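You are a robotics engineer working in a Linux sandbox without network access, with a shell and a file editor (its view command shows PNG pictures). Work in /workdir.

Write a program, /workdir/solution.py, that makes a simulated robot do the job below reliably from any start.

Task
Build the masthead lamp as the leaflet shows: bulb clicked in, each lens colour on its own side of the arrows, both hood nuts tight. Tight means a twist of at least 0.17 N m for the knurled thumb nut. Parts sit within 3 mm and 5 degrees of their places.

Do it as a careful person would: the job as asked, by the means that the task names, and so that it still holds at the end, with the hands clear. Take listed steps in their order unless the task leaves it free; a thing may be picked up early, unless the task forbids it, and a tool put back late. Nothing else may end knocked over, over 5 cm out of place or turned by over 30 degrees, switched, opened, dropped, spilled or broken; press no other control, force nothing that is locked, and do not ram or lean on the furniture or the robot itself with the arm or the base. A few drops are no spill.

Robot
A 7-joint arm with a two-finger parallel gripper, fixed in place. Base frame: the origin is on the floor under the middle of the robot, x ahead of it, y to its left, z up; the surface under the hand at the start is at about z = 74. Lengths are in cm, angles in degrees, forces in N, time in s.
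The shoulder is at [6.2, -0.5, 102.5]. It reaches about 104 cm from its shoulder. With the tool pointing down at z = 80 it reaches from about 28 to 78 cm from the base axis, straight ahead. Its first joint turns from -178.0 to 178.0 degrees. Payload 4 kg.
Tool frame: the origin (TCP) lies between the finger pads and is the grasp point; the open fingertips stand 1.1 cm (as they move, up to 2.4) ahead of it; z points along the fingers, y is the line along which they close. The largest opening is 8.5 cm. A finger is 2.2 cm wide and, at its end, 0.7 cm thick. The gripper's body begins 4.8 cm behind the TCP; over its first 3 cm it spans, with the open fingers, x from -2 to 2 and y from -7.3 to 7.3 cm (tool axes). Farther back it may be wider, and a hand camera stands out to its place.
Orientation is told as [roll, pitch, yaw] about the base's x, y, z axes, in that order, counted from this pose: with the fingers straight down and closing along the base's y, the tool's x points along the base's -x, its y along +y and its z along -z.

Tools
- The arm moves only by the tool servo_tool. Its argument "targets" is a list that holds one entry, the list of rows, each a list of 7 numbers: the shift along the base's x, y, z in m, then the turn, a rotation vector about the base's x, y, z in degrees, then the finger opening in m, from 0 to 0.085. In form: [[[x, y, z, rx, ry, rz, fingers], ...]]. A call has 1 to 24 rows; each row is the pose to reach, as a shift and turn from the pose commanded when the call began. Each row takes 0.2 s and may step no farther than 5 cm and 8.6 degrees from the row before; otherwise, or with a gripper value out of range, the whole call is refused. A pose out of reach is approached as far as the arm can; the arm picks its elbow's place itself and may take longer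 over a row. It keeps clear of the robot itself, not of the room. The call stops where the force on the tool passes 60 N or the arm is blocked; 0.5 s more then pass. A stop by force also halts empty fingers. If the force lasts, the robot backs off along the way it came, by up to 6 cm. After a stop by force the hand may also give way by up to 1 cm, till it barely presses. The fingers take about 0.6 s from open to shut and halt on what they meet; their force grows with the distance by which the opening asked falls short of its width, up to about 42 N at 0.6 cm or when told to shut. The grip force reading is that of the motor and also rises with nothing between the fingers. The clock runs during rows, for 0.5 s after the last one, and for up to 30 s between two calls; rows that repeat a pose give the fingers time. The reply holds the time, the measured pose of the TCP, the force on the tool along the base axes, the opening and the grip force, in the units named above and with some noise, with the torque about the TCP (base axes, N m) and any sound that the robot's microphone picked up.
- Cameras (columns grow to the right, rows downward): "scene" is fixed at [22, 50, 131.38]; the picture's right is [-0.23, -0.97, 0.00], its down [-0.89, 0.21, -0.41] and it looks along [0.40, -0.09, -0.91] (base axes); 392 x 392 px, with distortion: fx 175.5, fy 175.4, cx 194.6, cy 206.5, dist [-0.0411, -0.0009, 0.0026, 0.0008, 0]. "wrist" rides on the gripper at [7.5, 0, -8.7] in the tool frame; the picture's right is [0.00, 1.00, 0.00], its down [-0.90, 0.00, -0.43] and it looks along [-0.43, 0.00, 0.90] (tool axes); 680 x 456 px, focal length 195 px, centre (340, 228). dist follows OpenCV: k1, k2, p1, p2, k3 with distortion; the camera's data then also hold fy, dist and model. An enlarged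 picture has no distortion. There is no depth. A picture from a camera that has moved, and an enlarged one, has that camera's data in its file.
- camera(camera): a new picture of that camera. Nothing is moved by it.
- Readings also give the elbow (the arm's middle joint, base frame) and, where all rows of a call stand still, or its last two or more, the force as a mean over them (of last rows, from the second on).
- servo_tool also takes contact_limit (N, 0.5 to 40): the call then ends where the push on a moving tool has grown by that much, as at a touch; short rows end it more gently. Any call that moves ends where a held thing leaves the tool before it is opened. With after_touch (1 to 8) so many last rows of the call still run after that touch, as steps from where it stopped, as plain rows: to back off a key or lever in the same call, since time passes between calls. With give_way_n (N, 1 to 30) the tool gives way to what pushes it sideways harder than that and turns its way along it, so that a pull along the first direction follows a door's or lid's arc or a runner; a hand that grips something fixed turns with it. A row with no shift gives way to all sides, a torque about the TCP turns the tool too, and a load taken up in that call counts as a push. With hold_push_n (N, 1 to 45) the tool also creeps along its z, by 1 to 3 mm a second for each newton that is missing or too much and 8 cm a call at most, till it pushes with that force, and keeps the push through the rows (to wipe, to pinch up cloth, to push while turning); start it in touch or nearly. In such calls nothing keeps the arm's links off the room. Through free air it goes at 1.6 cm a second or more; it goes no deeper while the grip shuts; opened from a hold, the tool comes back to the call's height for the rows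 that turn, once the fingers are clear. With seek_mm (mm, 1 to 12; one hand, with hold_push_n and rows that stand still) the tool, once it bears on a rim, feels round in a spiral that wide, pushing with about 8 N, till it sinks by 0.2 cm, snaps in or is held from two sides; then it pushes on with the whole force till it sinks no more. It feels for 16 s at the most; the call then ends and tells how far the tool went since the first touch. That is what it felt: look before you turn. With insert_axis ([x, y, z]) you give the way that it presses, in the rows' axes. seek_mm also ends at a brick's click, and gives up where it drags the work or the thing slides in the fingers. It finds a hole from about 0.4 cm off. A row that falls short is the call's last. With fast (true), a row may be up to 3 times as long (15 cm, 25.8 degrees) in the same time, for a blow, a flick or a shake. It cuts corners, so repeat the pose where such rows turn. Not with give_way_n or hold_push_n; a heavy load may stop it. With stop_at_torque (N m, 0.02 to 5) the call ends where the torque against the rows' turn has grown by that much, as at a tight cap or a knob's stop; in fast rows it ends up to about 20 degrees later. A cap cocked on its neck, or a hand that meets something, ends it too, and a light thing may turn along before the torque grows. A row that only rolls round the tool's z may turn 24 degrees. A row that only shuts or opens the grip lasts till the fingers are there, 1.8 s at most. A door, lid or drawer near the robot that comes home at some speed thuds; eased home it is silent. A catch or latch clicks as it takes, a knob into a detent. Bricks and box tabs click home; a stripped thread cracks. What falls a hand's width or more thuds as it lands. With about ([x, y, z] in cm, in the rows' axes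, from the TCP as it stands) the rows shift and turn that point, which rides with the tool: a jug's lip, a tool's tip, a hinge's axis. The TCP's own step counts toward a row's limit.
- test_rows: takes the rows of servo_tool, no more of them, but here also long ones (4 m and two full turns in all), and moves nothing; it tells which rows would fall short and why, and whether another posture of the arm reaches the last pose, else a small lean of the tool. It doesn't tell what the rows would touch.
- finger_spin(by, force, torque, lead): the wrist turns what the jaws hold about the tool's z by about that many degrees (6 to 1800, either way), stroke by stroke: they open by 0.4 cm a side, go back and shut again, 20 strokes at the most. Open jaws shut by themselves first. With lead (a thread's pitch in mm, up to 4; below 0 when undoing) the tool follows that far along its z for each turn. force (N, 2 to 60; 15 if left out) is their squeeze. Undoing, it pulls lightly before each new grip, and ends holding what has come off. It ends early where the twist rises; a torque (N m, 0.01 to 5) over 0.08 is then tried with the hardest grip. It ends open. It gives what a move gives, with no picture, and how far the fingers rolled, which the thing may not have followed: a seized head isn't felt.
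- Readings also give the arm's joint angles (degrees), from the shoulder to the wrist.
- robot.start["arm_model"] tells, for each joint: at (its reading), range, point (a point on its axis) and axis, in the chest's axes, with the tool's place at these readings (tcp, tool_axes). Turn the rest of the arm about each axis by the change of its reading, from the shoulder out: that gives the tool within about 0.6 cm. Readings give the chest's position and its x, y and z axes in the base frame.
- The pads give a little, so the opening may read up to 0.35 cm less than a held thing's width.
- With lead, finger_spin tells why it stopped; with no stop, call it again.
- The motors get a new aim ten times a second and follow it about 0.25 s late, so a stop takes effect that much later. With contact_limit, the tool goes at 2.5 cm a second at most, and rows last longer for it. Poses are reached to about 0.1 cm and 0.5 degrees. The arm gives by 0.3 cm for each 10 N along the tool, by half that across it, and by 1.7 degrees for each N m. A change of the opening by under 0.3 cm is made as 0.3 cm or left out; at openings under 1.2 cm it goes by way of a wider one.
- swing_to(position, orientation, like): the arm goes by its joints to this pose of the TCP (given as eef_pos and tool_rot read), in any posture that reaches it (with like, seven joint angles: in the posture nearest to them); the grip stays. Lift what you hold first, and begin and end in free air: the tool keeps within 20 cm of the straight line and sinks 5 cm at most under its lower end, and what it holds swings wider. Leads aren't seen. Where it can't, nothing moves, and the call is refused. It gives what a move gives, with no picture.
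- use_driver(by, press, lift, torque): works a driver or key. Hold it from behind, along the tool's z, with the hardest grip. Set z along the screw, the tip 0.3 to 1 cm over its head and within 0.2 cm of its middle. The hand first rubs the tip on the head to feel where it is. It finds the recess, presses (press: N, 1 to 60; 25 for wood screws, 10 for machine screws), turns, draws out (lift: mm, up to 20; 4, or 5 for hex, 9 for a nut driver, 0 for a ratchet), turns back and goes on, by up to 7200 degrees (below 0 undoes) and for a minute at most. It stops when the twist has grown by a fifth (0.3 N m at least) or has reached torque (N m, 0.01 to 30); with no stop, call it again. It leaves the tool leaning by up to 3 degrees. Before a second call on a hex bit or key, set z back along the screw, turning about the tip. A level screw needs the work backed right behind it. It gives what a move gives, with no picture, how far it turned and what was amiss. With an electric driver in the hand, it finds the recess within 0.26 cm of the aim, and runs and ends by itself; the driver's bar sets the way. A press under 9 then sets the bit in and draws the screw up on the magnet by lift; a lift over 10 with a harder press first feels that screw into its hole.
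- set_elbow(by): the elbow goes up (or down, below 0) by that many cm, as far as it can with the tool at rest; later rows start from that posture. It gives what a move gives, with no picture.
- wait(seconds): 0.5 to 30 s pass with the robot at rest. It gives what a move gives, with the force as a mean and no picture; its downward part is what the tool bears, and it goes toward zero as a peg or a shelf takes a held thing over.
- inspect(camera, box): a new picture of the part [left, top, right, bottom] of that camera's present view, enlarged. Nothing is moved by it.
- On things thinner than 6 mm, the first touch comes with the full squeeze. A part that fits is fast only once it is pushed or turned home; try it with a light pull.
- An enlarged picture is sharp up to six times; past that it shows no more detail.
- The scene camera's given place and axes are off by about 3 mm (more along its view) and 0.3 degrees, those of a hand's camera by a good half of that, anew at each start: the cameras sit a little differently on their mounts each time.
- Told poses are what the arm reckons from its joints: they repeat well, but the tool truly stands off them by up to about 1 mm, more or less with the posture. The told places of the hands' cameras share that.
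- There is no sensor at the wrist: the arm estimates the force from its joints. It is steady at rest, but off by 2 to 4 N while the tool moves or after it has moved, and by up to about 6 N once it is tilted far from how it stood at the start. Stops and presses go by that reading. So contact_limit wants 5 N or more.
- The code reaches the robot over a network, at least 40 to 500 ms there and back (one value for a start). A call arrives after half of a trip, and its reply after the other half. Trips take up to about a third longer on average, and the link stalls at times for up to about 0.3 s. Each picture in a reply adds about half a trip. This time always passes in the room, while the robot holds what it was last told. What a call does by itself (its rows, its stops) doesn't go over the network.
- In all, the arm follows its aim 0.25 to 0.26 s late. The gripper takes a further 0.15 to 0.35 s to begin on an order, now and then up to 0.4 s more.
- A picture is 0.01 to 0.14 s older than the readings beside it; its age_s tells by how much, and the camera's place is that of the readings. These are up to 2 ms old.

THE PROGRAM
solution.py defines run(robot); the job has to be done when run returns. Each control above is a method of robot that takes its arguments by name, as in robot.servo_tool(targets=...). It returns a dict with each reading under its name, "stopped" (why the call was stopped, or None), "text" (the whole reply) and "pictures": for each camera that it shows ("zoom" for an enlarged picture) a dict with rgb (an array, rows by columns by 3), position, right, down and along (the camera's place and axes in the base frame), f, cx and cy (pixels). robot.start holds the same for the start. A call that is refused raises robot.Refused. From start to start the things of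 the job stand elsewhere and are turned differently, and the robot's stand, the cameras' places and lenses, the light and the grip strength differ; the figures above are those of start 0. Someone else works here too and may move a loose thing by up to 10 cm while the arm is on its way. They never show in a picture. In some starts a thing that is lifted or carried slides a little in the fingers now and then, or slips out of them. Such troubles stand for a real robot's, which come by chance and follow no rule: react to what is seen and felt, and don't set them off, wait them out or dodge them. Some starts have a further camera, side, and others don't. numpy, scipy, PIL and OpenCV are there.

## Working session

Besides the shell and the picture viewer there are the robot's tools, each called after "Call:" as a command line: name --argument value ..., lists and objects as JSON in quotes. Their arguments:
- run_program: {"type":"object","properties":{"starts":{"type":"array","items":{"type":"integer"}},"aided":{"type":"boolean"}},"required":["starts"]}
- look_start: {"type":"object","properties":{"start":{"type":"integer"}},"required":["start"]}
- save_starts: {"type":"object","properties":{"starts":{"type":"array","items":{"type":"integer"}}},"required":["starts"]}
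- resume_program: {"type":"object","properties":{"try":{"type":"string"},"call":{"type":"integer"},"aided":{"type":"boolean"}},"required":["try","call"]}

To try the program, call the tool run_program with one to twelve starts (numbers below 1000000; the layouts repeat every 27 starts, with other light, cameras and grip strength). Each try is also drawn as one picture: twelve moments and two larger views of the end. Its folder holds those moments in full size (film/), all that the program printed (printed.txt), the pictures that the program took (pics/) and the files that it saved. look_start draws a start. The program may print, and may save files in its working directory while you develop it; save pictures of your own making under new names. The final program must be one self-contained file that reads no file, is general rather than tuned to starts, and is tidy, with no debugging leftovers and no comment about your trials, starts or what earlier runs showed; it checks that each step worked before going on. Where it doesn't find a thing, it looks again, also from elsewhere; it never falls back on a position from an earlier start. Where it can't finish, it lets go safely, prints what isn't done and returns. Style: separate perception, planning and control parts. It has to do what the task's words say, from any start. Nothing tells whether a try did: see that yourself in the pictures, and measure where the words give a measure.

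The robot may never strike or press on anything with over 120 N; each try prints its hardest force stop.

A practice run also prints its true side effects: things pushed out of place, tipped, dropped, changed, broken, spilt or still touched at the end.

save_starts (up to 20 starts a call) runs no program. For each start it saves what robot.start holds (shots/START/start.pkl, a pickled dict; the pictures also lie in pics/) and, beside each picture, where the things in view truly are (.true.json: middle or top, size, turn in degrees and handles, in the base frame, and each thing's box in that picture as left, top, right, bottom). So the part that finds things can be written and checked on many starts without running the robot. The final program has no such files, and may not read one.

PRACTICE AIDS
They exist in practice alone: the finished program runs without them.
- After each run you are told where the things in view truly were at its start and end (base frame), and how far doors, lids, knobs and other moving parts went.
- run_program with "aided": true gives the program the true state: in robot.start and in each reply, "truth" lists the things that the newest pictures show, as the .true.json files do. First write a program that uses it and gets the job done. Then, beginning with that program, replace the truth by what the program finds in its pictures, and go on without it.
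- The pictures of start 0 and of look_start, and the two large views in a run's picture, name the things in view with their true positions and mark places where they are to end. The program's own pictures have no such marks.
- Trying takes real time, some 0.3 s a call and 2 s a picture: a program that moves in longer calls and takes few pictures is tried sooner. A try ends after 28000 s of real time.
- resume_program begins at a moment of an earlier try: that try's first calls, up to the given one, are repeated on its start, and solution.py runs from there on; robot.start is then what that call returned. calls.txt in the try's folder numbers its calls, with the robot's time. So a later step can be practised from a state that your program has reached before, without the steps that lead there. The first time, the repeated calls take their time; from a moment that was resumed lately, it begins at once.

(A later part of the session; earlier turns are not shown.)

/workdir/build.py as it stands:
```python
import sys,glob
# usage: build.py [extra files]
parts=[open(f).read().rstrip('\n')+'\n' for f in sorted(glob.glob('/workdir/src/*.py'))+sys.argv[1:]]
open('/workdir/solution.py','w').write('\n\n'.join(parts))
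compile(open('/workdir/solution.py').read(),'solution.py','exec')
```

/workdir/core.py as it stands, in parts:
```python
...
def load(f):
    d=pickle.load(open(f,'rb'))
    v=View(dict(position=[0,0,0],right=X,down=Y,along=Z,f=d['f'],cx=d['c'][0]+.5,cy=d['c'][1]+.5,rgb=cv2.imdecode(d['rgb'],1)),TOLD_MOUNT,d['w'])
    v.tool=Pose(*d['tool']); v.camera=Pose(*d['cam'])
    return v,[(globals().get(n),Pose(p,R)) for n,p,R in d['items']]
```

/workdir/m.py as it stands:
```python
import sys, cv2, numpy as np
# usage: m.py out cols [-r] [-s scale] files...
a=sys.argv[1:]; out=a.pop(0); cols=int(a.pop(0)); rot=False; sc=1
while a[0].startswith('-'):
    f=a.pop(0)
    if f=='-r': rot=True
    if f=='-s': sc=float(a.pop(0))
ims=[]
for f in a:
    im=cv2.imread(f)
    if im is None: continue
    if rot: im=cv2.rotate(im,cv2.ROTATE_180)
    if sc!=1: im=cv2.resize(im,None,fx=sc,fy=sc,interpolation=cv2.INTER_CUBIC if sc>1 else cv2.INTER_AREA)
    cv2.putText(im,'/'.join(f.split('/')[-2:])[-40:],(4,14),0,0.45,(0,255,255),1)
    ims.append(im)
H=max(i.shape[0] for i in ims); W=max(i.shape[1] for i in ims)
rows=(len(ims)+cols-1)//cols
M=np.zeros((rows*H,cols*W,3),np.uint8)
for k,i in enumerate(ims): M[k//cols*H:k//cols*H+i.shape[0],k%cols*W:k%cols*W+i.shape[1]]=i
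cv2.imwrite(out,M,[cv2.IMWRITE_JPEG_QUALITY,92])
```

View /workdir/runs/013_start16/film.png

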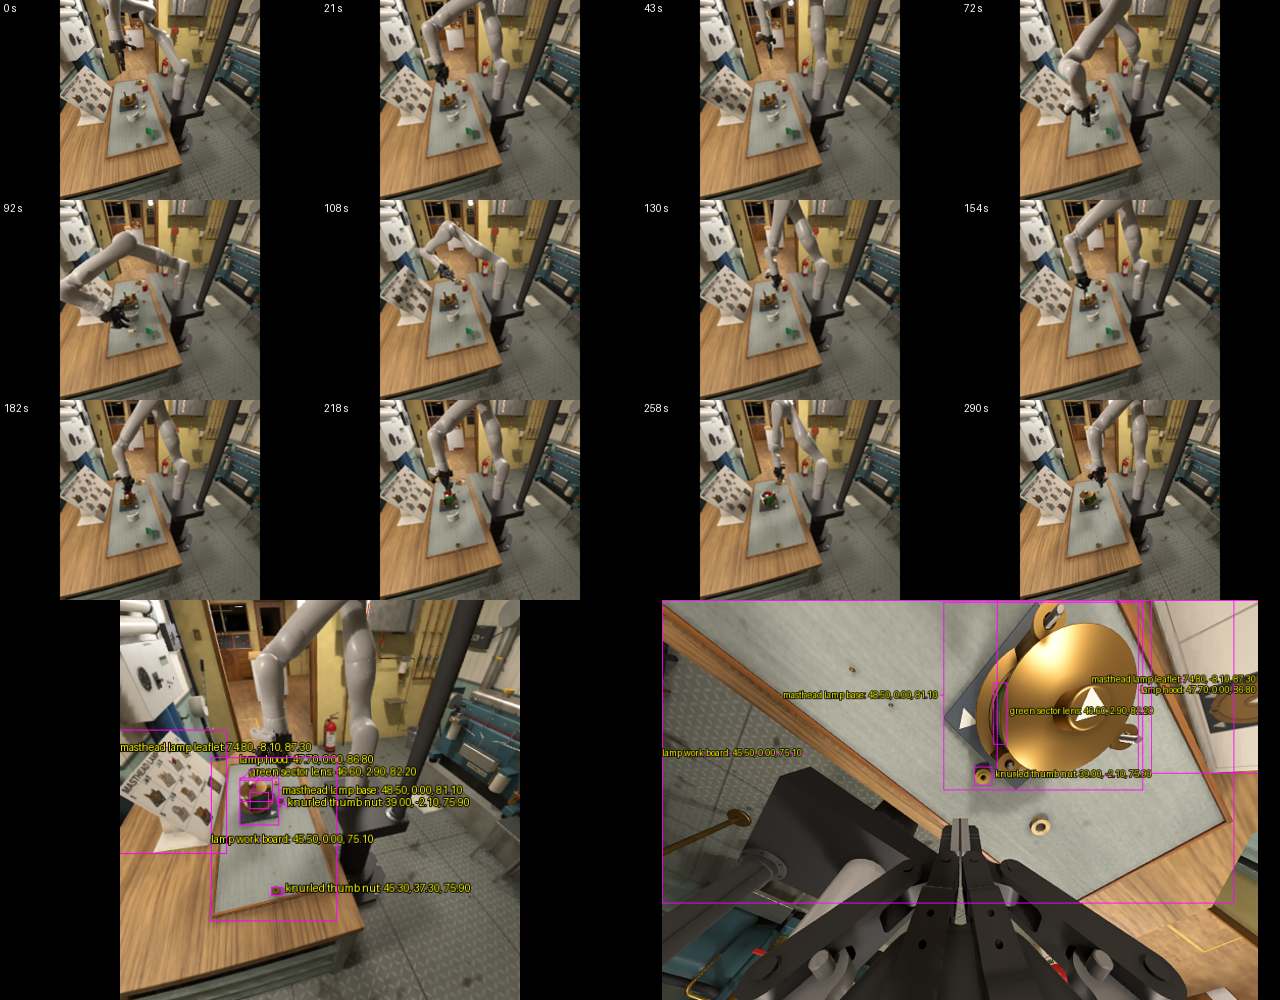

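```bash
cd /workdir && python3 m.py v/a.jpg 2 runs/013_start16/o005_find.jpg runs/013_start16/o006_take.jpg; tail -12 runs/013_start16/calls.txt; ls runs/013_start16/pics | tail
```

```text
141 269.6 s servo_tool
142 272.4 s servo_tool
143 274.2 s servo_tool
144 275.4 s servo_tool
145 278.2 s servo_tool
146 278.4 s inspect
147 279.6 s servo_tool
148 284.9 s servo_tool
149 286.3 s servo_tool
150 287.8 s servo_tool
151 288.0 s inspect
152 289.6 s servo_tool
166_zoom.json
166_zoom.png
169_zoom.json
169_zoom.png
171_zoom.json
171_zoom.png
178_zoom.json
178_zoom.png
184_zoom.json
184_zoom.png
```

View /workdir/v/a.jpg

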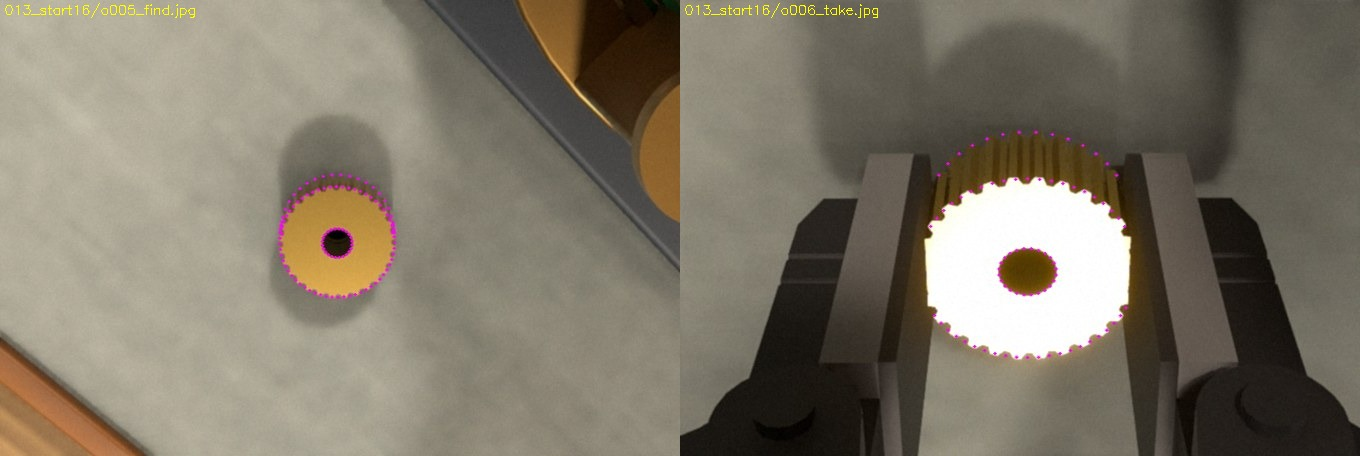

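```bash
cd /workdir && cp runs/013_start16/state144.pkl runs/013_start16/state152.pkl && python3 resume.py 013_start16 152 'b.arm.aim=b.arm.pose
b.nuts[0].pose=None
b.survey()
b.nuts.sort(key=lambda n: np.linalg.norm(n.pose.p-b.bench.lamp.p) if n.pose else 1e3)
b.fit_nut(b.nuts[0],112.5)'
```

```text
(no output)
```

Call:
resume_program --try "013_start16" --call 152

```text
start 16: the program ran to its end; ended at 317 s after 14 calls; force stops 0; side effects: none; picture: runs/014_start16/film.png
truly, at the start (base frame, cm): red sector lens middle [31.9, -16.1, 78.2], turned 127.0 degrees; green sector lens middle [37.0, 32.8, 78.2], turned -151.0 degrees; white sector lens middle [45.6, 17.8, 78.2], turned 104.0 degrees; lamp hood middle [36.1, -31.8, 76.8], turned 119.0 degrees; masthead bulb middle [37.2, 7.0, 76.2], turned 39.0 degrees; knurled thumb nut middle [45.3, 37.3, 75.9], turned 12.0 degrees; knurled thumb nut middle [36.3, 0.6, 75.9], turned -158.0 degrees; masthead lamp base middle [48.5, 0.0, 81.1], turned -90.0 degrees; lamp work board middle [45.5, 0.0, 75.1], turned -90.0 degrees; masthead lamp leaflet middle [74.8, -8.1, 87.3], turned -94.0 degrees
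truly, at the end (base frame, cm): green sector lens middle [46.6, 2.9, 82.2], turned 123.0 degrees; lamp hood middle [47.7, 0.0, 86.8], turned -90.0 degrees; knurled thumb nut middle [45.3, 37.3, 75.9], turned 12.0 degrees; knurled thumb nut middle [32.7, 3.0, 75.9], turned -101.0 degrees; masthead lamp base middle [48.5, 0.0, 81.1], turned -90.0 degrees; lamp work board middle [45.5, 0.0, 75.1], turned -90.0 degrees; masthead lamp leaflet middle [74.8, -8.1, 87.3], turned -94.0 degrees
mishap: 166 the hand did not get where it was sent
Not done: the hand did not get where it was sent
```

```bash
cd /workdir && cat runs/014_start16/log.txt; ls runs/014_start16
```

```text
[152 290s] survey
[158 300s]  find nut ('0.74/348', 'P([12.13 -0.59  0.  ] -0.7 tilt 0.0)')
[158 300s]  find nut ('0.68/217', 'P([  3.12 -37.29   0.  ] 9.3 tilt 0.0)')
[158 300s] fit_nut nut 112.50
[158 300s]  fetch nut [24] [24]
[158 300s]   choose -> ['G(tilt 0 cost 0.0 op 3.9)', 'P([-2.22  5.37 11.9 ] -60.0 tilt 0.0)'] 0.4s
[158 300s]   take nut G(tilt 0 cost 0.0 op 3.9)
[159 306s]    still_there nut
[160 306s]     find nut ('0.82/114', 'P([12.17 -0.62  0.  ] 0.0 tilt 0.0)')
[160 306s]     => True
[162 307s]      > servo_tool {'contact_limit': 7} at [12.24 -0.58  4.98] F [1.5, 2.3, 1.5] w 3.84 | 
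[163 313s]      > servo_tool {'contact_limit': 7} at [12.23 -0.59  2.96] F [-0.6, 0.0, 1.7] w 3.84 | 
[165 316s]    search NUT 0.83/80 d(tool) [-0.03  0.    0.  ] [ 0. -0.  0.]
[165 316s]    => True
[165 316s]  bring P([-2.22  5.37 13.1 ] -60.0 tilt 0.0)
[166 316s]     > servo_tool {} at [11.36 -0.31 17.36] F [-0.3, 0.0, 0.7] w 0.0 | stopped in row 5: the held thing left the tool; the commanded pose is now the measured one
[166 317s]   MISHAP the hand did not get where it was sent
calls.txt
film
film.png
log.txt
o001_survey.jpg
o001_survey.pkl
o002_survey.jpg
o002_survey.pkl
o003_survey.jpg
o003_survey.pkl
o004_find.jpg
o004_find.pkl
o005_take.jpg
o005_take.pkl
pics
printed.txt
solution.py
state158.pkl
```

```bash
cd /workdir && cp runs/014_start16/state158.pkl runs/014_start16/state165.pkl && python3 resume.py 014_start16 165 'b.arm.aim=b.arm.pose; b.arm.opening=0.0
b.held=b.nuts[0]; b.grip=b.arm.pose.inverse()@b.nuts[0].pose
print(b.arm.reading["grip_width"],b.arm.reading["grip_force"])
for dz in (0,0.5,1,2,3,4,4):
    b.arm.move(b.arm.aim.raised(dz),step=1.0)
    print(dz,b.arm.reading["grip_width"],b.arm.reading["grip_force"],b.arm.reading["stopped"])
    b.check_grip()'
```

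```text
(no output)
```

Call:
resume_program --try "014_start16" --call 165

```text
start 16: the program ran to its end; ended at 327 s after 14 calls; force stops 0; side effects: masthead nut2 is still touched; picture: runs/015_start16/film.png
truly, at the start (base frame, cm): red sector lens middle [31.9, -16.1, 78.2], turned 127.0 degrees; green sector lens middle [37.0, 32.8, 78.2], turned -151.0 degrees; white sector lens middle [45.6, 17.8, 78.2], turned 104.0 degrees; lamp hood middle [36.1, -31.8, 76.8], turned 119.0 degrees; masthead bulb middle [37.2, 7.0, 76.2], turned 39.0 degrees; knurled thumb nut middle [45.3, 37.3, 75.9], turned 12.0 degrees; knurled thumb nut middle [36.3, 0.6, 75.9], turned -158.0 degrees; masthead lamp base middle [48.5, 0.0, 81.1], turned -90.0 degrees; lamp work board middle [45.5, 0.0, 75.1], turned -90.0 degrees; masthead lamp leaflet middle [74.8, -8.1, 87.3], turned -94.0 degrees
truly, at the end (base frame, cm): green sector lens middle [46.6, 2.9, 82.2], turned 123.0 degrees; lamp hood middle [47.7, 0.0, 86.8], turned -90.0 degrees; knurled thumb nut middle [45.3, 37.3, 75.9], turned 12.0 degrees; knurled thumb nut middle [36.3, 0.6, 90.5], turned -158.0 degrees; masthead lamp base middle [48.5, 0.0, 81.1], turned -90.0 degrees; lamp work board middle [45.5, 0.0, 75.1], turned -90.0 degrees; masthead lamp leaflet middle [74.8, -8.1, 87.3], turned -94.0 degrees
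2.36 41.4
0 2.36 41.5 None
0.5 2.36 41.5 None
1 2.36 41.6 None
2 2.36 41.8 None
3 2.36 41.8 None
4 2.36 41.7 None
4 2.36 42.2 None
```

```bash
cd /workdir && cat runs/015_start16/log.txt; python3 m.py v/a.jpg 4 -s 0.6 runs/015_start16/o*.jpg
```

```text
[166 316s] check_grip
[167 316s]  search NUT 0.85/81 d(tool) [-0.1  -0.05 -0.03] [ 0.05 -0.9  -0.7 ]
[168 318s] check_grip
[169 318s]  search NUT 0.84/82 d(tool) [ 0.01 -0.01 -0.02] [ 0.03 -0.1  -0.02]
[170 319s] check_grip
[171 319s]  search NUT 0.85/82 d(tool) [-0. -0.  0.] [0.06 0.03 0.01]
[172 321s] check_grip
[173 321s]  search NUT 0.85/81 d(tool) [-0.01 -0.    0.01] [-0.06  0.02 -0.01]
[174 322s] check_grip
[175 322s]  search NUT 0.85/81 d(tool) [-0. -0.  0.] [ 0.13 -0.22  0.02]
[176 324s] check_grip
[177 324s]  search NUT 0.85/81 d(tool) [-0.01  0.    0.01] [-0.05 -0.02 -0.01]
[178 326s] check_grip
[179 326s]  search NUT 0.85/81 d(tool) [ 0.01 -0.   -0.02] [0.15 0.02 0.02]
```

View /workdir/v/a.jpg

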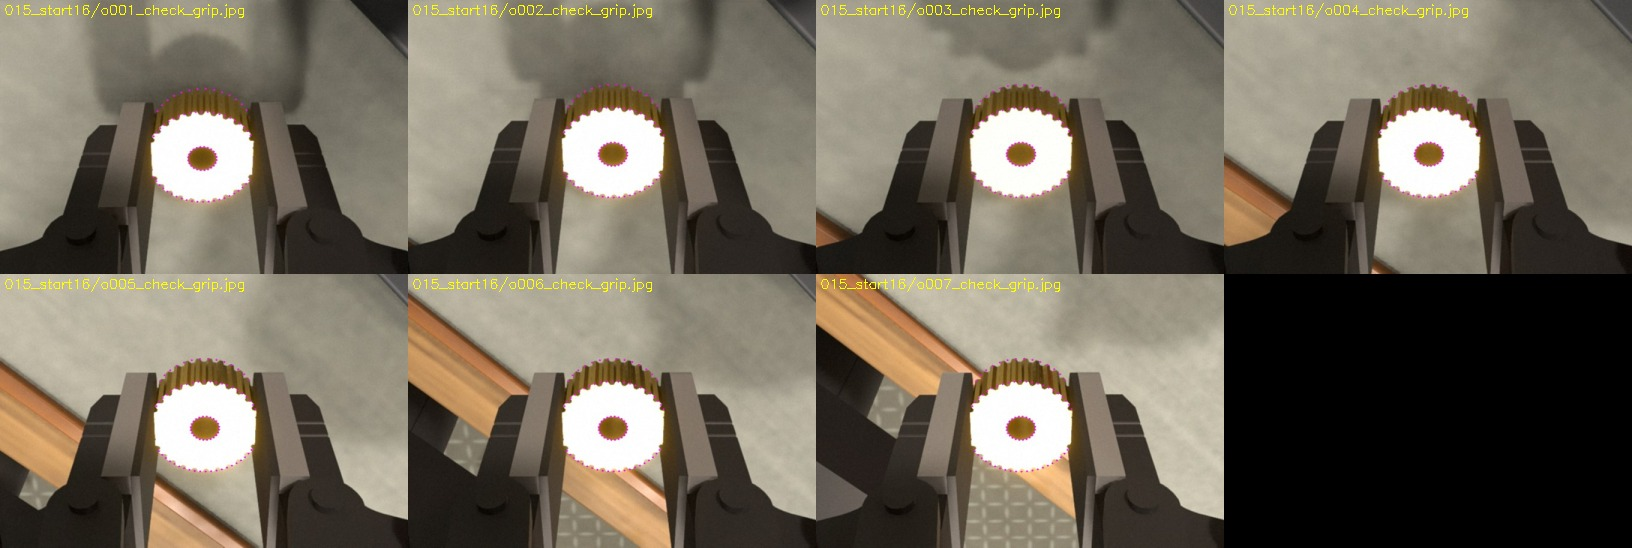

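```bash
cd /workdir && cp runs/014_start16/state158.pkl runs/015_start16/state179.pkl && python3 resume.py 015_start16 179 'b.arm.aim=b.arm.pose; b.arm.opening=0.0
nut=b.nuts[0]; nut.pose=nut.pose.raised(14.5)
b.held=nut; b.grip=b.arm.pose.inverse()@nut.pose; nut.pose=None; b.hood.pose=b.bench.lamp.raised(POST_TOP)
b.check_grip()
g=Grasp(b.grip.inverse(),2.45,3.9,0)
seat=b.bench.best_goal(nut,g,any_yaw(b.bench.lamp @ Pose(polar(STUD_CIRCLE, 112.5, STUD_TOP))))[1]
seat=Pose(seat.p,turn(Z,heading(seat.R[:,0])))
b.bring(seat.raised(1.2))
seat = b.refit(LAMP, b.bench.lamp) @ b.bench.lamp.inverse() @ seat
b.arm.move(seat.raised(0.4) @ b.grip.inverse(), step=0.25)
print("short", b.lower(seat, 0.8))
b.check_grip()
for i in range(9):
    r=b.arm.reading = robot.finger_spin(by=360, force=15, torque=0.25, lead=1.0)
    _p(r["wrist_torque"],r["tool_rot"],r["joint angles"])
    b.arm.aim = b.arm.pose
    view = b.look_at(NUT, seat, 1.0)
    search(NUT, seat, [view], [0.05, 0.05, 1, 0, 0, 0], [0, 0, 0.6, 0, 0, 0])'
```

```text
(no output)
```

Call:
resume_program --try "015_start16" --call 179

```text
start 16: the program ran to its end; ended at 566 s after 26 calls; force stops 0; side effects: none; picture: runs/016_start16/film.png
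truly, at the start (base frame, cm): red sector lens middle [31.9, -16.1, 78.2], turned 127.0 degrees; green sector lens middle [37.0, 32.8, 78.2], turned -151.0 degrees; white sector lens middle [45.6, 17.8, 78.2], turned 104.0 degrees; lamp hood middle [36.1, -31.8, 76.8], turned 119.0 degrees; masthead bulb middle [37.2, 7.0, 76.2], turned 39.0 degrees; knurled thumb nut middle [45.3, 37.3, 75.9], turned 12.0 degrees; knurled thumb nut middle [36.3, 0.6, 75.9], turned -158.0 degrees; masthead lamp base middle [48.5, 0.0, 81.1], turned -90.0 degrees; lamp work board middle [45.5, 0.0, 75.1], turned -90.0 degrees; masthead lamp leaflet middle [74.8, -8.1, 87.3], turned -94.0 degrees
truly, at the end (base frame, cm): red sector lens middle [46.6, -2.9, 82.2], turned -125.0 degrees; green sector lens middle [46.6, 2.9, 82.2], turned 123.0 degrees; lamp hood middle [47.7, 0.0, 86.8], turned -90.0 degrees; knurled thumb nut middle [45.3, 37.3, 75.9], turned 12.0 degrees; knurled thumb nut middle [50.7, -5.4, 86.4], turned -26.0 degrees; masthead lamp base middle [48.5, 0.0, 81.1], turned -90.0 degrees; lamp work board middle [45.5, 0.0, 75.1], turned -90.0 degrees; masthead lamp leaflet middle [74.8, -8.1, 87.3], turned -94.0 degrees
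short -0.8565879580039848
```

```bash
cd /workdir && cat runs/016_start16/log.txt; python3 m.py v/a.jpg 4 -s 0.6 runs/016_start16/o*.jpg
```

```text
[179 327s] check_grip
[180 327s]  search NUT 0.85/81 d(tool) [-0.08 -0.07 -0.08] [ 0.08 -1.08 -0.66]
[180 327s] bring P([-2.22  5.37 13.1 ] -60.0 tilt 0.0)
[181 330s]  check_grip
[182 330s]   search NUT 0.81/82 d(tool) [-0.02 -0.    0.04] [-0.09  0.71  0.  ]
[183 332s] refit LAMP P([0. 0. 0.] -0.0 tilt 0.0)
[184 332s]  refine LAMP 0.72/134 d(tool) [-0.02  0.03  0.  ] [ 0.   -0.    0.06]
[185 333s] lower P([-2.19  5.39 11.9 ] -60.1 tilt 0.0) 0.80
[186 333s]    > servo_tool {'contact_limit': 7} at [-2.16  5.38 14.02] F [0.1, 2.5, -1.8] w 2.36 | 
[186 335s]  => -0.86
[186 335s] check_grip
[187 335s]  search NUT 0.81/82 d(tool) [ 0.04  0.   -0.03] [-0.15  0.78  0.01]
[188 335s]   > finger_spin {'by': 360, 'force': 15, 'torque': 0.25, 'lead': 1.0} at [-2.2   5.39 14.01] F [-2.4, 0.1, 0.8] w 3.51 | fingers rolled: 360.0 ; strokes: 3
[188 358s] [0.11, -0.28, -0.02] [-0.2, 0.0, -16.1] [26.0, 35.8, 51.1, 100.4, -31.6, 59.4, -159.6]
[189 358s] search NUT 0.84/114 d(tool) [0.03 0.03 0.84] [0. 0. 0.]
[190 358s]   > finger_spin {'by': 360, 'force': 15, 'torque': 0.25, 'lead': 1.0} at [-2.11  5.37 13.98] F [-0.9, -1.4, 2.8] w 3.51 | fingers rolled: 360.0 ; strokes: 3
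[190 390s] [0.39, -0.14, -0.03] [-0.2, 0.3, -16.3] [26.3, 36.2, 51.9, 100.3, -32.3, 60.0, -159.1]
[191 390s] search NUT 0.86/114 d(tool) [0.02 0.03 0.91] [0. 0. 0.]
[192 390s]   > finger_spin {'by': 360, 'force': 15, 'torque': 0.25, 'lead': 1.0} at [-2.23  5.43 13.95] F [0.1, 0.8, 1.0] w 3.51 | fingers rolled: 360.0 ; strokes: 3
[192 421s] [0.07, 0.05, -0.04] [-0.1, 0.4, -16.4] [26.3, 36.5, 52.3, 100.1, -32.7, 60.4, -158.9]
[193 421s] search NUT 0.83/114 d(tool) [-0.01  0.05  1.07] [0. 0. 0.]
[194 421s]   > finger_spin {'by': 360, 'force': 15, 'torque': 0.25, 'lead': 1.0} at [-2.11  5.37 13.93] F [1.0, 0.5, 0.9] w 3.51 | fingers rolled: 360.0 ; strokes: 3
[194 453s] [0.08, 0.18, -0.04] [-0.1, 0.5, -16.7] [26.5, 36.6, 52.6, 100.2, -32.9, 60.5, -158.9]
[195 453s] search NUT 0.47/114 d(tool) [0.03 0.03 0.81] [0. 0. 0.]
[196 453s]   > finger_spin {'by': 360, 'force': 15, 'torque': 0.25, 'lead': 1.0} at [-2.15  5.39 13.91] F [1.8, -1.3, 1.2] w 3.51 | fingers rolled: 360.0 ; strokes: 3
[196 485s] [0.28, 0.22, 0.03] [0.3, 0.6, -17.0] [26.2, 36.7, 52.6, 100.1, -33.3, 60.8, -158.8]
[197 485s] search NUT 0.42/114 d(tool) [ 0.01  0.03 -0.59] [0. 0. 0.]
[198 485s]   > finger_spin {'by': 360, 'force': 15, 'torque': 0.25, 'lead': 1.0} at [-2.15  5.41 13.94] F [0.6, -1.7, 1.4] w 3.51 | fingers rolled: 360.0 ; strokes: 3
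[198 516s] [0.36, 0.19, -0.04] [0.6, 0.5, -17.2] [26.0, 36.6, 52.5, 100.2, -33.5, 60.8, -158.6]
[199 516s] search NUT 0.39/114 d(tool) [ 0.02  0.   -0.17] [0. 0. 0.]
[200 516s]   > finger_spin {'by': 360, 'force': 15, 'torque': 0.25, 'lead': 1.0} at [-2.13  5.46 13.95] F [0.4, 0.2, 1.6] w 3.51 | fingers rolled: 164.0 ; strokes: 3 ; stopped: the twist at the wrist rose to the torque asked for
[200 542s] [0.11, 0.02, 0.07] [1.1, -0.2, 52.9] [15.0, 31.8, 33.9, 99.4, -21.4, 56.3, -99.7]
[201 542s] search NUT 0.31/114 d(tool) [ 0.02 -0.    0.35] [0. 0. 0.]
[202 542s]   > finger_spin {'by': 360, 'force': 15, 'torque': 0.25, 'lead': 1.0} at [-2.11  5.45 13.96] F [1.9, 0.4, 1.0] w 3.51 | fingers rolled: 2.0 ; strokes: 2 ; stopped: the twist at the wrist rose to the torque asked for
[202 554s] [0.08, 0.27, 0.04] [0.8, -0.3, 48.3] [15.9, 31.8, 35.2, 99.8, -22.2, 56.1, -103.6]
[203 554s] search NUT 0.36/114 d(tool) [-0.01 -0.02  0.3 ] [0. 0. 0.]
[204 554s]   > finger_spin {'by': 360, 'force': 15, 'torque': 0.25, 'lead': 1.0} at [-2.1   5.49 13.95] F [1.5, 0.2, -2.3] w 3.51 | fingers rolled: 0.0 ; strokes: 2 ; stopped: the twist at the wrist rose to the torque asked for
[204 565s] [0.12, 0.13, -0.04] [0.6, -0.2, 47.9] [16.1, 31.7, 35.4, 99.9, -22.1, 55.9, -104.1]
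[205 565s] search NUT 0.33/114 d(tool) [-0.02  0.02  0.29] [0. 0. 0.]
```

View /workdir/v/a.jpg

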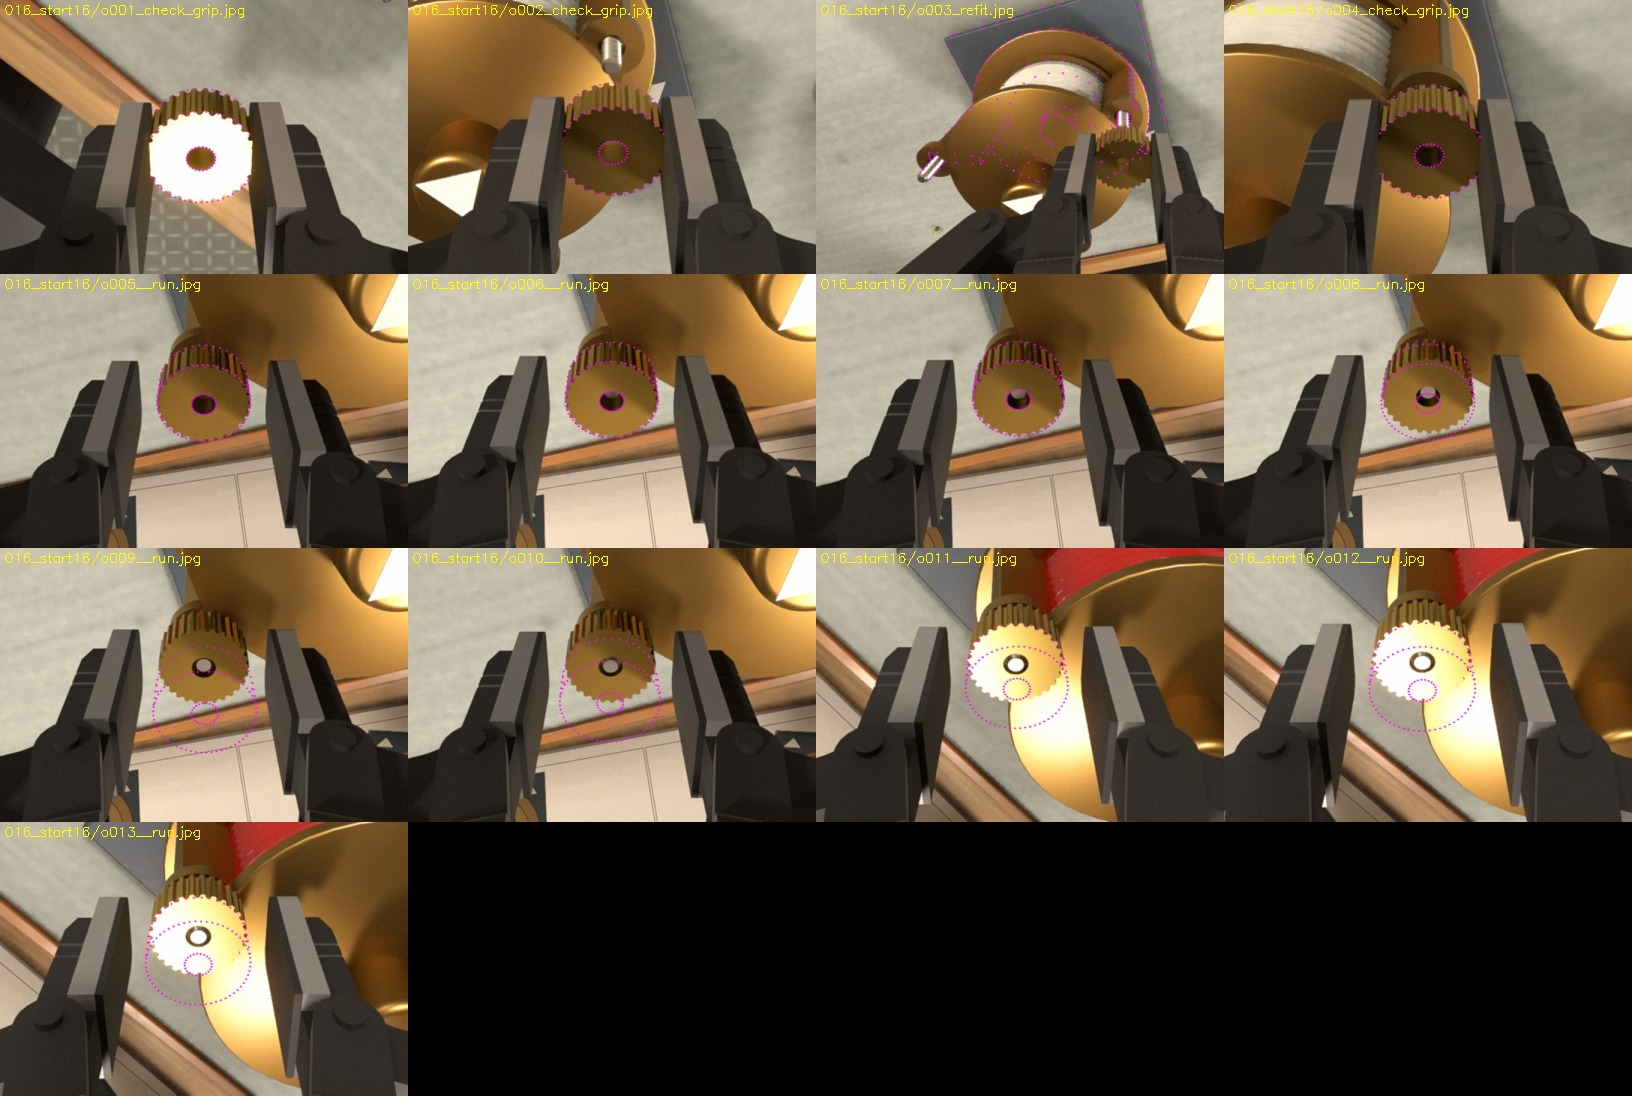

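```bash
cd /workdir && cp runs/014_start16/state158.pkl runs/016_start16/state205.pkl && python3 resume.py 016_start16 205 'a=b.arm; a.aim=a.pose; a.opening=3.5
print(robot.start.keys()); print([t for t in robot.start.get("truth",[]) if "nut" in t["name"]])
c=b.bench.lamp.apply([-2.19,5.39,13.55]); T=Pose(c,tool_axes(heading(-a.pose.R[:,0])+180))
if angle_between(T.R[:,0],a.pose.R[:,0])>90: T=Pose(c,turn(Z,180)@T.R)
a.go(T,step=0.3); a.rest(); print("open",a.reading["wrist_torque"])
a.set_fingers(0.0); a.rest(); print("shut",a.reading["wrist_torque"],a.width)
y0=a.reading["tool_rot"][2]
for i in range(1,26):
    a.move(T@Pose(R=turn(Z,1.5*i*(1 if i<14 else 1+(i-13)*0.25)))); h=a.reading.get("heard"); t1=a.reading["wrist_torque"][2]; a.rest()
    print(i,round(a.reading["tool_rot"][2]-y0,1),t1,a.reading["wrist_torque"][2],h,a.reading.get("heard"))
print([t for t in a.reading.get("truth",[]) if "nut" in t["name"]])
a.set_fingers(3.5)'
```

```text
(no output)
```

Call:
resume_program --try "016_start16" --call 205 --aided true

```text
start 16: the program ran to its end; ended at 622 s after 55 calls; force stops 0; side effects: none; picture: runs/017_start16/film.png
truly, at the start (base frame, cm): red sector lens middle [31.9, -16.1, 78.2], turned 127.0 degrees; green sector lens middle [37.0, 32.8, 78.2], turned -151.0 degrees; white sector lens middle [45.6, 17.8, 78.2], turned 104.0 degrees; lamp hood middle [36.1, -31.8, 76.8], turned 119.0 degrees; masthead bulb middle [37.2, 7.0, 76.2], turned 39.0 degrees; knurled thumb nut middle [45.3, 37.3, 75.9], turned 12.0 degrees; knurled thumb nut middle [36.3, 0.6, 75.9], turned -158.0 degrees; masthead lamp base middle [48.5, 0.0, 81.1], turned -90.0 degrees; lamp work board middle [45.5, 0.0, 75.1], turned -90.0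 degrees; masthead lamp leaflet middle [74.8, -8.1, 87.3], turned -94.0 degrees
truly, at the end (base frame, cm): red sector lens middle [46.6, -2.9, 82.2], turned -125.0 degrees; green sector lens middle [46.6, 2.9, 82.2], turned 123.0 degrees; lamp hood middle [47.7, 0.0, 86.8], turned -90.0 degrees; knurled thumb nut middle [45.3, 37.3, 75.9], turned 12.0 degrees; knurled thumb nut middle [50.7, -5.4, 86.4], turned -31.0 degrees; masthead lamp base middle [48.5, 0.0, 81.1], turned -90.0 degrees; lamp work board middle [45.5, 0.0, 75.1], turned -90.0 degrees; masthead lamp leaflet middle [74.8, -8.1, 87.3], turned -94.0 degrees
dict_keys(['stopped', 'text', 't', 'eef_pos', 'tool_rot', 'ft_force', 'wrist_torque', 'grip_width', 'grip_force', 'joint angles', 'elbow', 'chest position', 'chest axes', '4.34 times; it has an f, cx and cy of its own', 'truth', 'pictures', 'arm_model'])
[{'name': 'knurled thumb nut', 'centre': [45.3, 37.3, 75.9], 'size': [2.4, 2.4, 1.4], 'yaw': 12.0, 'tilt': 0, 'foot_top_z': [75.2, 76.6]}, {'name': 'knurled thumb nut', 'centre': [50.7, -5.4, 86.4], 'size': [2.4, 2.4, 1.4], 'yaw': -26.0, 'tilt': 0, 'foot_top_z': [85.7, 87.1]}]
open [0.33, 0.05, 0.03]
shut [0.16, 0.04, 0.0] 2.32
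1 -1.3 0.28 0.13 None None
2 -2.8 0.41 0.3 None None
3 -4.1 0.41 0.07 None None
4 -5.9 0.48 0.32 None None
5 -7.3 0.47 0.1 None None
6 -8.7 0.51 0.36 None None
7 -10.4 0.44 0.26 None None
8 -11.9 0.36 0.29 None None
9 -13.2 0.23 0.05 None None
10 -14.8 0.23 -0.03 None None
11 -16.5 0.29 0.08 None None
12 -17.9 0.25 0.01 None None
13 -19.3 0.15 -0.1 None None
14 -26.3 -0.04 -0.19 None None
15 -33.6 0.25 0.11 None None
16 -41.7 0.28 -0.04 None None
17 -50.9 0.23 -0.06 None None
18 -60.9 0.04 -0.15 None None
19 -71.0 0.37 0.26 None None
20 -82.6 0.03 0.0 None None
21 -94.4 0.27 0.26 None None
22 -107.0 0.07 -0.14 None None
23 -115.9 0.13 0.17 None None
24 -116.2 0.12 0.11 None None
25 -116.3 0.09 0.03 None None
[{'name': 'knurled thumb nut', 'centre': [45.3, 37.3, 75.9], 'size': [2.4, 2.4, 1.4], 'yaw': 12.0, 'tilt': 0, 'foot_top_z': [75.2, 76.6]}, {'name': 'knurled thumb nut', 'centre': [50.7, -5.4, 86.4], 'size': [2.4, 2.4, 1.4], 'yaw': -31.0, 'tilt': 0, 'foot_top_z': [85.7, 87.1]}]
```

```bash
cd /workdir && python3 resume.py 016_start16 205 'a=b.arm; a.aim=a.pose; a.opening=3.5
c=b.bench.lamp.apply([-2.19,5.39,13.6]); T=Pose(c,tool_axes(heading(a.pose.R[:,0])))
if angle_between(T.R[:,0],a.pose.R[:,0])>90: T=Pose(c,turn(Z,180)@T.R)
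for tq in (0.3,0.35,0.45,1.0):
    a.go(T,step=0.3)
    r=a.reading=robot.finger_spin(by=360, force=15, torque=tq, lead=1.0); a.aim=a.pose
    print(tq,r["t"],repr(r["stopped"]),r.get("fingers rolled"),r.get("strokes"),r.get("heard"))
    r=robot.inspect(camera="wrist",box=[240,200,440,400])
    print([t["yaw"] for t in r.get("truth",[]) if "nut" in t["name"]])
print(a.reading.keys())'
```

```text
(no output)
```

Call:
resume_program --try "016_start16" --call 205 --aided true

```text
start 16: the program ran to its end; ended at 681 s after 12 calls; force stops 0; side effects: none; picture: runs/018_start16/film.png
truly, at the start (base frame, cm): red sector lens middle [31.9, -16.1, 78.2], turned 127.0 degrees; green sector lens middle [37.0, 32.8, 78.2], turned -151.0 degrees; white sector lens middle [45.6, 17.8, 78.2], turned 104.0 degrees; lamp hood middle [36.1, -31.8, 76.8], turned 119.0 degrees; masthead bulb middle [37.2, 7.0, 76.2], turned 39.0 degrees; knurled thumb nut middle [45.3, 37.3, 75.9], turned 12.0 degrees; knurled thumb nut middle [36.3, 0.6, 75.9], turned -158.0 degrees; masthead lamp base middle [48.5, 0.0, 81.1], turned -90.0 degrees; lamp work board middle [45.5, 0.0, 75.1], turned -90.0 degrees; masthead lamp leaflet middle [74.8, -8.1, 87.3], turned -94.0 degrees
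truly, at the end (base frame, cm): red sector lens middle [46.6, -2.9, 82.2], turned -125.0 degrees; green sector lens middle [46.6, 2.9, 82.2], turned 123.0 degrees; lamp hood middle [47.7, 0.0, 86.8], turned -90.0 degrees; knurled thumb nut middle [45.3, 37.3, 75.9], turned 12.0 degrees; knurled thumb nut middle [50.7, -5.4, 86.4], turned -32.0 degrees; masthead lamp base middle [48.5, 0.0, 81.1], turned -90.0 degrees; lamp work board middle [45.5, 0.0, 75.1], turned -90.0 degrees; masthead lamp leaflet middle [74.8, -8.1, 87.3], turned -94.0 degrees
0.3 577.9 'the twist at the wrist rose to the torque asked for' 2.0 2 None
[12.0, -26.0]
0.35 590.4 'the twist at the wrist rose to the torque asked for' 1.0 2 None
[12.0, -26.0]
0.45 635.5 None 360.0 6 None
[12.0, -30.0]
1.0 680.6 None 360.0 6 None
[12.0, -32.0]
dict_keys(['stopped', 'text', 't', 'eef_pos', 'tool_rot', 'ft_force', 'mean force', 'wrist_torque', 'grip_width', 'grip_force', 'joint angles', 'elbow', 'chest position', 'chest axes', 'fingers rolled', 'strokes', 'truth', 'pictures'])
```

```bash
cd /workdir && head -95 runs/012_start16/log.txt | cut -c1-190; cat runs/012_start16/printed.txt; python3 - <<'EOF'
import json,glob
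import numpy as np
for s in range(27):
    T={}
    for f in glob.glob(f'/workdir/shots/{s}/pics/*.true.json'):
        for t in json.load(open(f))['things']: T[(t['name'],tuple(t['centre']))]=t
    b=[t for t in T.values() if 'base' in t['name']]
    print(s,b and (b[0]['centre'],b[0]['yaw']))
EOF
```

```text
[0 0s] find_bench
[3 1s]    > wait {'seconds': 0.5} at [ 51.98  -0.72 112.  ] F [-1.1, 1.0, -0.1] w 8.51 | 
[4 10s]  lamp [48.27 -0.06 75.21]
[4 10s]  calibrate_camera
[16 31s]   calib [ 0.18 -0.02  0.12] 0.76 [48.49 -0.06 75.1 ] 179.85134704605767
[16 31s] survey
[22 43s]  find hood ('0.75/397', 'P([13.01 32.16  0.  ] -151.1 tilt 0.0)')
[22 43s]  find red lens ('0.76/234', 'P([14.34 18.9   0.  ] -53.6 tilt 0.0)')
[22 43s]  find green lens ('0.78/202', 'P([  8.43 -34.49   0.  ] 29.7 tilt 0.0)')
[22 43s]  find white lens ('0.81/205', 'P([  2.06 -14.65   0.  ] -76.3 tilt 0.0)')
[22 43s]  find bulb ('0.72/520', 'P([12.99 -5.52  1.08] -141.2 tilt 90.0)')
[22 43s]  find nut ('0.79/348', 'P([12.11 -0.57  0.  ] -0.3 tilt 0.0)')
[22 43s]  find nut ('0.67/219', 'P([  3.19 -37.24   0.  ] 1.2 tilt 0.0)')
[22 43s] fit_bulb
[22 43s]  stand_bulb_in_ring
[22 43s]   fetch bulb [12] [24]
[22 43s]    choose -> None 0.2s
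[22 43s]    detour -> ['G(tilt 90 cost 0.0 op 3.5)', 'P([  3.29 -27.25   1.05] 173.8 tilt 90.0)'] 0.4s
[22 43s]    take bulb G(tilt 90 cost 0.0 op 3.5)
[23 58s]     still_there bulb
[24 58s]      find bulb ('0.86/158', 'P([13.06 -5.54  1.08] -141.4 tilt 90.0)')
[24 58s]      => True
[26 59s]       > servo_tool {'contact_limit': 7} at [10.7  -7.41  5.07] F [1.6, -1.6, 1.2] w 3.48 | 
[27 65s]       > servo_tool {'contact_limit': 7} at [10.71 -7.44  2.63] F [1.0, 0.0, 0.0] w 3.48 | 
[29 68s]     search BULB 0.83/99 d(tool) [-0. -0. -0.] [ 0. -0. -0.]
[29 68s]     => True
[29 68s]    set_down P([  3.29 -27.25   1.05] 173.8 tilt 90.0)
[29 68s]     bring P([  3.29 -27.25   2.55] 173.8 tilt 90.0)
[30 72s]      check_grip
[31 72s]       search BULB 0.81/98 d(tool) [-0.04  0.01 -0.04] [-0.   -0.18 -0.04]
[32 74s]     lower P([  3.29 -27.25   1.05] 173.8 tilt 90.0) 0.50
[33 74s]        > servo_tool {'contact_limit': 7} at [  0.23 -26.84   2.51] F [-0.2, 0.4, 0.8] w 2.03 | stopped in row 9: touch
[33 77s]      => -0.04
[33 77s]     release
[35 81s]    choose -> ['G(tilt 53 cost 1.6 op 3.5)', 'P([ 9. 16.  0.] -45.0 tilt 0.0)'] 0.3s
[35 81s]    take bulb G(tilt 53 cost 1.6 op 3.5)
[38 88s]       > set_elbow {'by': 15} at [ -1.06 -26.72  10.  ] F [1.2, -0.2, 0.9] w 3.51 | out of reach, approached as far as the arm can: row 1
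[38 90s]     still_there bulb
[39 90s]      find bulb ('0.89/156', 'P([  3.31 -27.2    1.08] 174.1 tilt 90.0)')
[39 90s]      => True
[41 92s]       > servo_tool {'contact_limit': 7} at [ -1.01 -26.75   2.7 ] F [1.0, 0.5, 4.1] w 3.51 | 
[43 97s]     search BULB 0.85/113 d(tool) [0.02 0.   0.01] [ 0.03 -0.   -0.04]
[43 97s]     => True
[43 97s]   bring P([ 9.  16.   2.5] -45.0 tilt 0.0)
[46 109s]    check_grip
[47 109s]     search BULB 0.92/111 d(tool) [ 0.14 -0.    0.24] [ 0.02 -0.7  -0.02]
[48 111s]   refit RING P([ 9. 16.  0.] -0.0 tilt 0.0)
[49 111s]    refine RING 0.91/80 d(tool) [-0.07 -0.01  0.1 ] [-0.  0. -0.]
[50 112s]   lower P([ 9.08 15.91  0.  ] -45.0 tilt 0.0)
[51 112s]      > servo_tool {'contact_limit': 7} at [ 7.89 17.16  4.72] F [-0.4, -0.5, 8.4] w 2.03 | 
[51 114s]    => 0.02
[51 114s]   release
[53 118s]  fetch bulb [24] [24]
[53 118s]   choose -> ['G(tilt 0 cost 0.0 op 3.4)', 'P([0.  0.  4.7] -75.0 tilt 0.0)'] 1.1s
[53 118s]   take bulb G(tilt 0 cost 0.0 op 3.4)
[54 123s]    still_there bulb
[55 123s]     find bulb ('0.74/130', 'P([ 8.98 16.06  0.  ] -52.5 tilt 0.0)')
[55 123s]     => True
[57 125s]      > servo_tool {'contact_limit': 7} at [ 8.97 16.06  4.55] F [-1.2, 1.0, 2.7] w 3.51 | 
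[59 130s]    search BULB 0.78/91 d(tool) [-0.14 -0.06  0.  ] [ 0.   -0.   -0.03]
[59 130s]    => True
[59 130s]  bring P([0.  0.  7.8] -75.0 tilt 0.0)
[60 133s]   check_grip
[61 133s]    search BULB 0.81/87 d(tool) [0.08 0.01 0.21] [-0.05  0.12 -0.  ]
[62 136s]  refit LAMP P([0. 0. 0.] -0.0 tilt 0.0)
[63 136s]   refine LAMP 0.71/248 d(tool) [-0.    0.02 -0.  ] [0.  0.  0.1]
[64 137s]  lower P([0.02 0.01 4.7 ] -75.1 tilt 0.0)
[65 137s]     > servo_tool {'contact_limit': 7} at [-0.03  0.1   9.71] F [-1.8, -1.4, 1.4] w 2.07 | stopped in row 8: touch
[65 139s]   => 0.21
[65 139s]  release
[67 143s]  click_in P([0.02 0.01 4.7 ] -75.1 tilt 0.0)
[70 146s]     > servo_tool {'contact_limit': 7} at [ 0.06 -0.01 11.9 ] F [0.2, 0.8, 1.5] w 0.0 | stopped in row 6: touch
[76 152s]     > servo_tool {} at [-0.03 -0.01 11.79] F [-3.4, 1.9, 27.1] w 0.0 | heard: snap
[77 154s] fit_lens red lens 56.25
[77 154s]  fetch red lens [98] [1]
[77 154s]   choose -> ['G(tilt 0 cost 0.0 op 2.4)', 'P([0.   0.   3.87] 56.2 tilt 0.0)'] 0.2s
[77 154s]   take red lens G(tilt 0 cost 0.0 op 2.4)
[79 157s]      > set_elbow {'by': 15} at [16.8  15.56  9.87] F [0.1, 0.2, 0.1] w 2.39 | out of reach, approached as far as the arm can: row 1
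[79 159s]    still_there red lens
[80 159s]     find red lens ('0.82/93', 'P([14.43 18.88  0.  ] -53.1 tilt 0.0)')
[80 159s]     => True
[82 160s]      > servo_tool {'contact_limit': 7} at [17.06 15.53  5.84] F [0.4, 0.2, 2.1] w 2.39 | 
[84 164s]    search SIDE_LENS 0.82/61 d(tool) [ 0.02  0.07 -0.  ] [-0.   -0.   -0.47]
[84 164s]    => True
[84 164s]  bring P([ 0.22  0.33 10.7 ] 56.2 tilt 0.0)
[86 171s]   check_grip
[87 171s]    search SIDE_LENS 0.85/61 d(tool) [-0.01 -0.01  0.04] [ 0.06  0.07 -0.05]
[88 173s]  refit LAMP P([0. 0. 0.] -0.0 tilt 0.0)
[89 173s]   refine LAMP 0.76/293 d(tool) [-0.    0.01  0.  ] [-0.    0.   -0.04]
[89 173s]  lower P([0.23 0.34 4.65] 56.3 tilt 0.0) 0
[90 173s]     > servo_tool {'contact_limit': 7} at [ 2.59  3.85 10.83] F [-0.8, -0.1, 1.0] w 0.8 | 
[91 178s]     > servo_tool {'contact_limit': 7} at [ 2.55  3.86 10.6 ] F [1.0, 1.6, 3.6] w 0.8 | 
[91 179s]   => 0.03
[92 180s]  lower P([0.01 0.01 3.87] 56.3 tilt 0.0)
[93 180s]     > servo_tool {'contact_limit': 7} at [2.31 3.54 9.85] F [1.2, -0.9, 3.2] w 0.8 | stopped in row 4: touch
[-0.4, 0.8, 5.0] [-0.03  0.01  0.16]
[-1.3, 1.0, 9.4] [-0.01  0.01  0.16]
[-2.4, 1.0, 13.7] [0.01 0.01 0.15]
[-3.2, 1.0, 17.7] [0.05 0.02 0.15]
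[-3.1, 1.1, 21.7] [0.08 0.04 0.13]
[-3.4, 1.9, 27.1] [0.05 0.02 0.06]
short 0.05626201856655655
short 0.10234734844766535
short 0.13641676949180237
short 1.8688623733277439
mishap: 142 the hood did not go onto the studs
Not done: the hood did not go onto the studs
0 ([48.4, 41.4, 81.1], -45.0)
1 ([34.3, 48.5, 81.1], -45.0)
2 []
3 []
4 ([41.3, 48.5, 81.1], -45.0)
5 ([41.3, 41.4, 81.1], -45.0)
6 ([48.5, -5.0, 81.1], -90.0)
7 []
8 ([37.8, 37.8, 81.1], -45.0)
9 ([48.4, 34.3, 81.1], -45.0)
10 ([48.5, -5.0, 81.1], -90.0)
11 ([44.9, 37.8, 81.1], -45.0)
12 ([41.4, 41.4, 81.1], -45.0)
13 ([44.9, 30.8, 81.1], -45.0)
14 ([44.9, 44.9, 81.1], -45.0)
15 []
16 ([48.5, 0.0, 81.1], -90.0)
17 ([37.8, 44.9, 81.1], -45.0)
18 ([30.7, 44.9, 81.1], -45.0)
19 ([37.8, 52.0, 81.1], -45.0)
20 []
21 ([37.8, 52.0, 81.1], -45.0)
22 ([52.0, 44.9, 81.1], -45.0)
23 ([48.4, 34.3, 81.1], -45.0)
24 ([37.8, 44.9, 81.1], -45.0)
25 ([53.5, 10.0, 81.1], -90.0)
26 []
```

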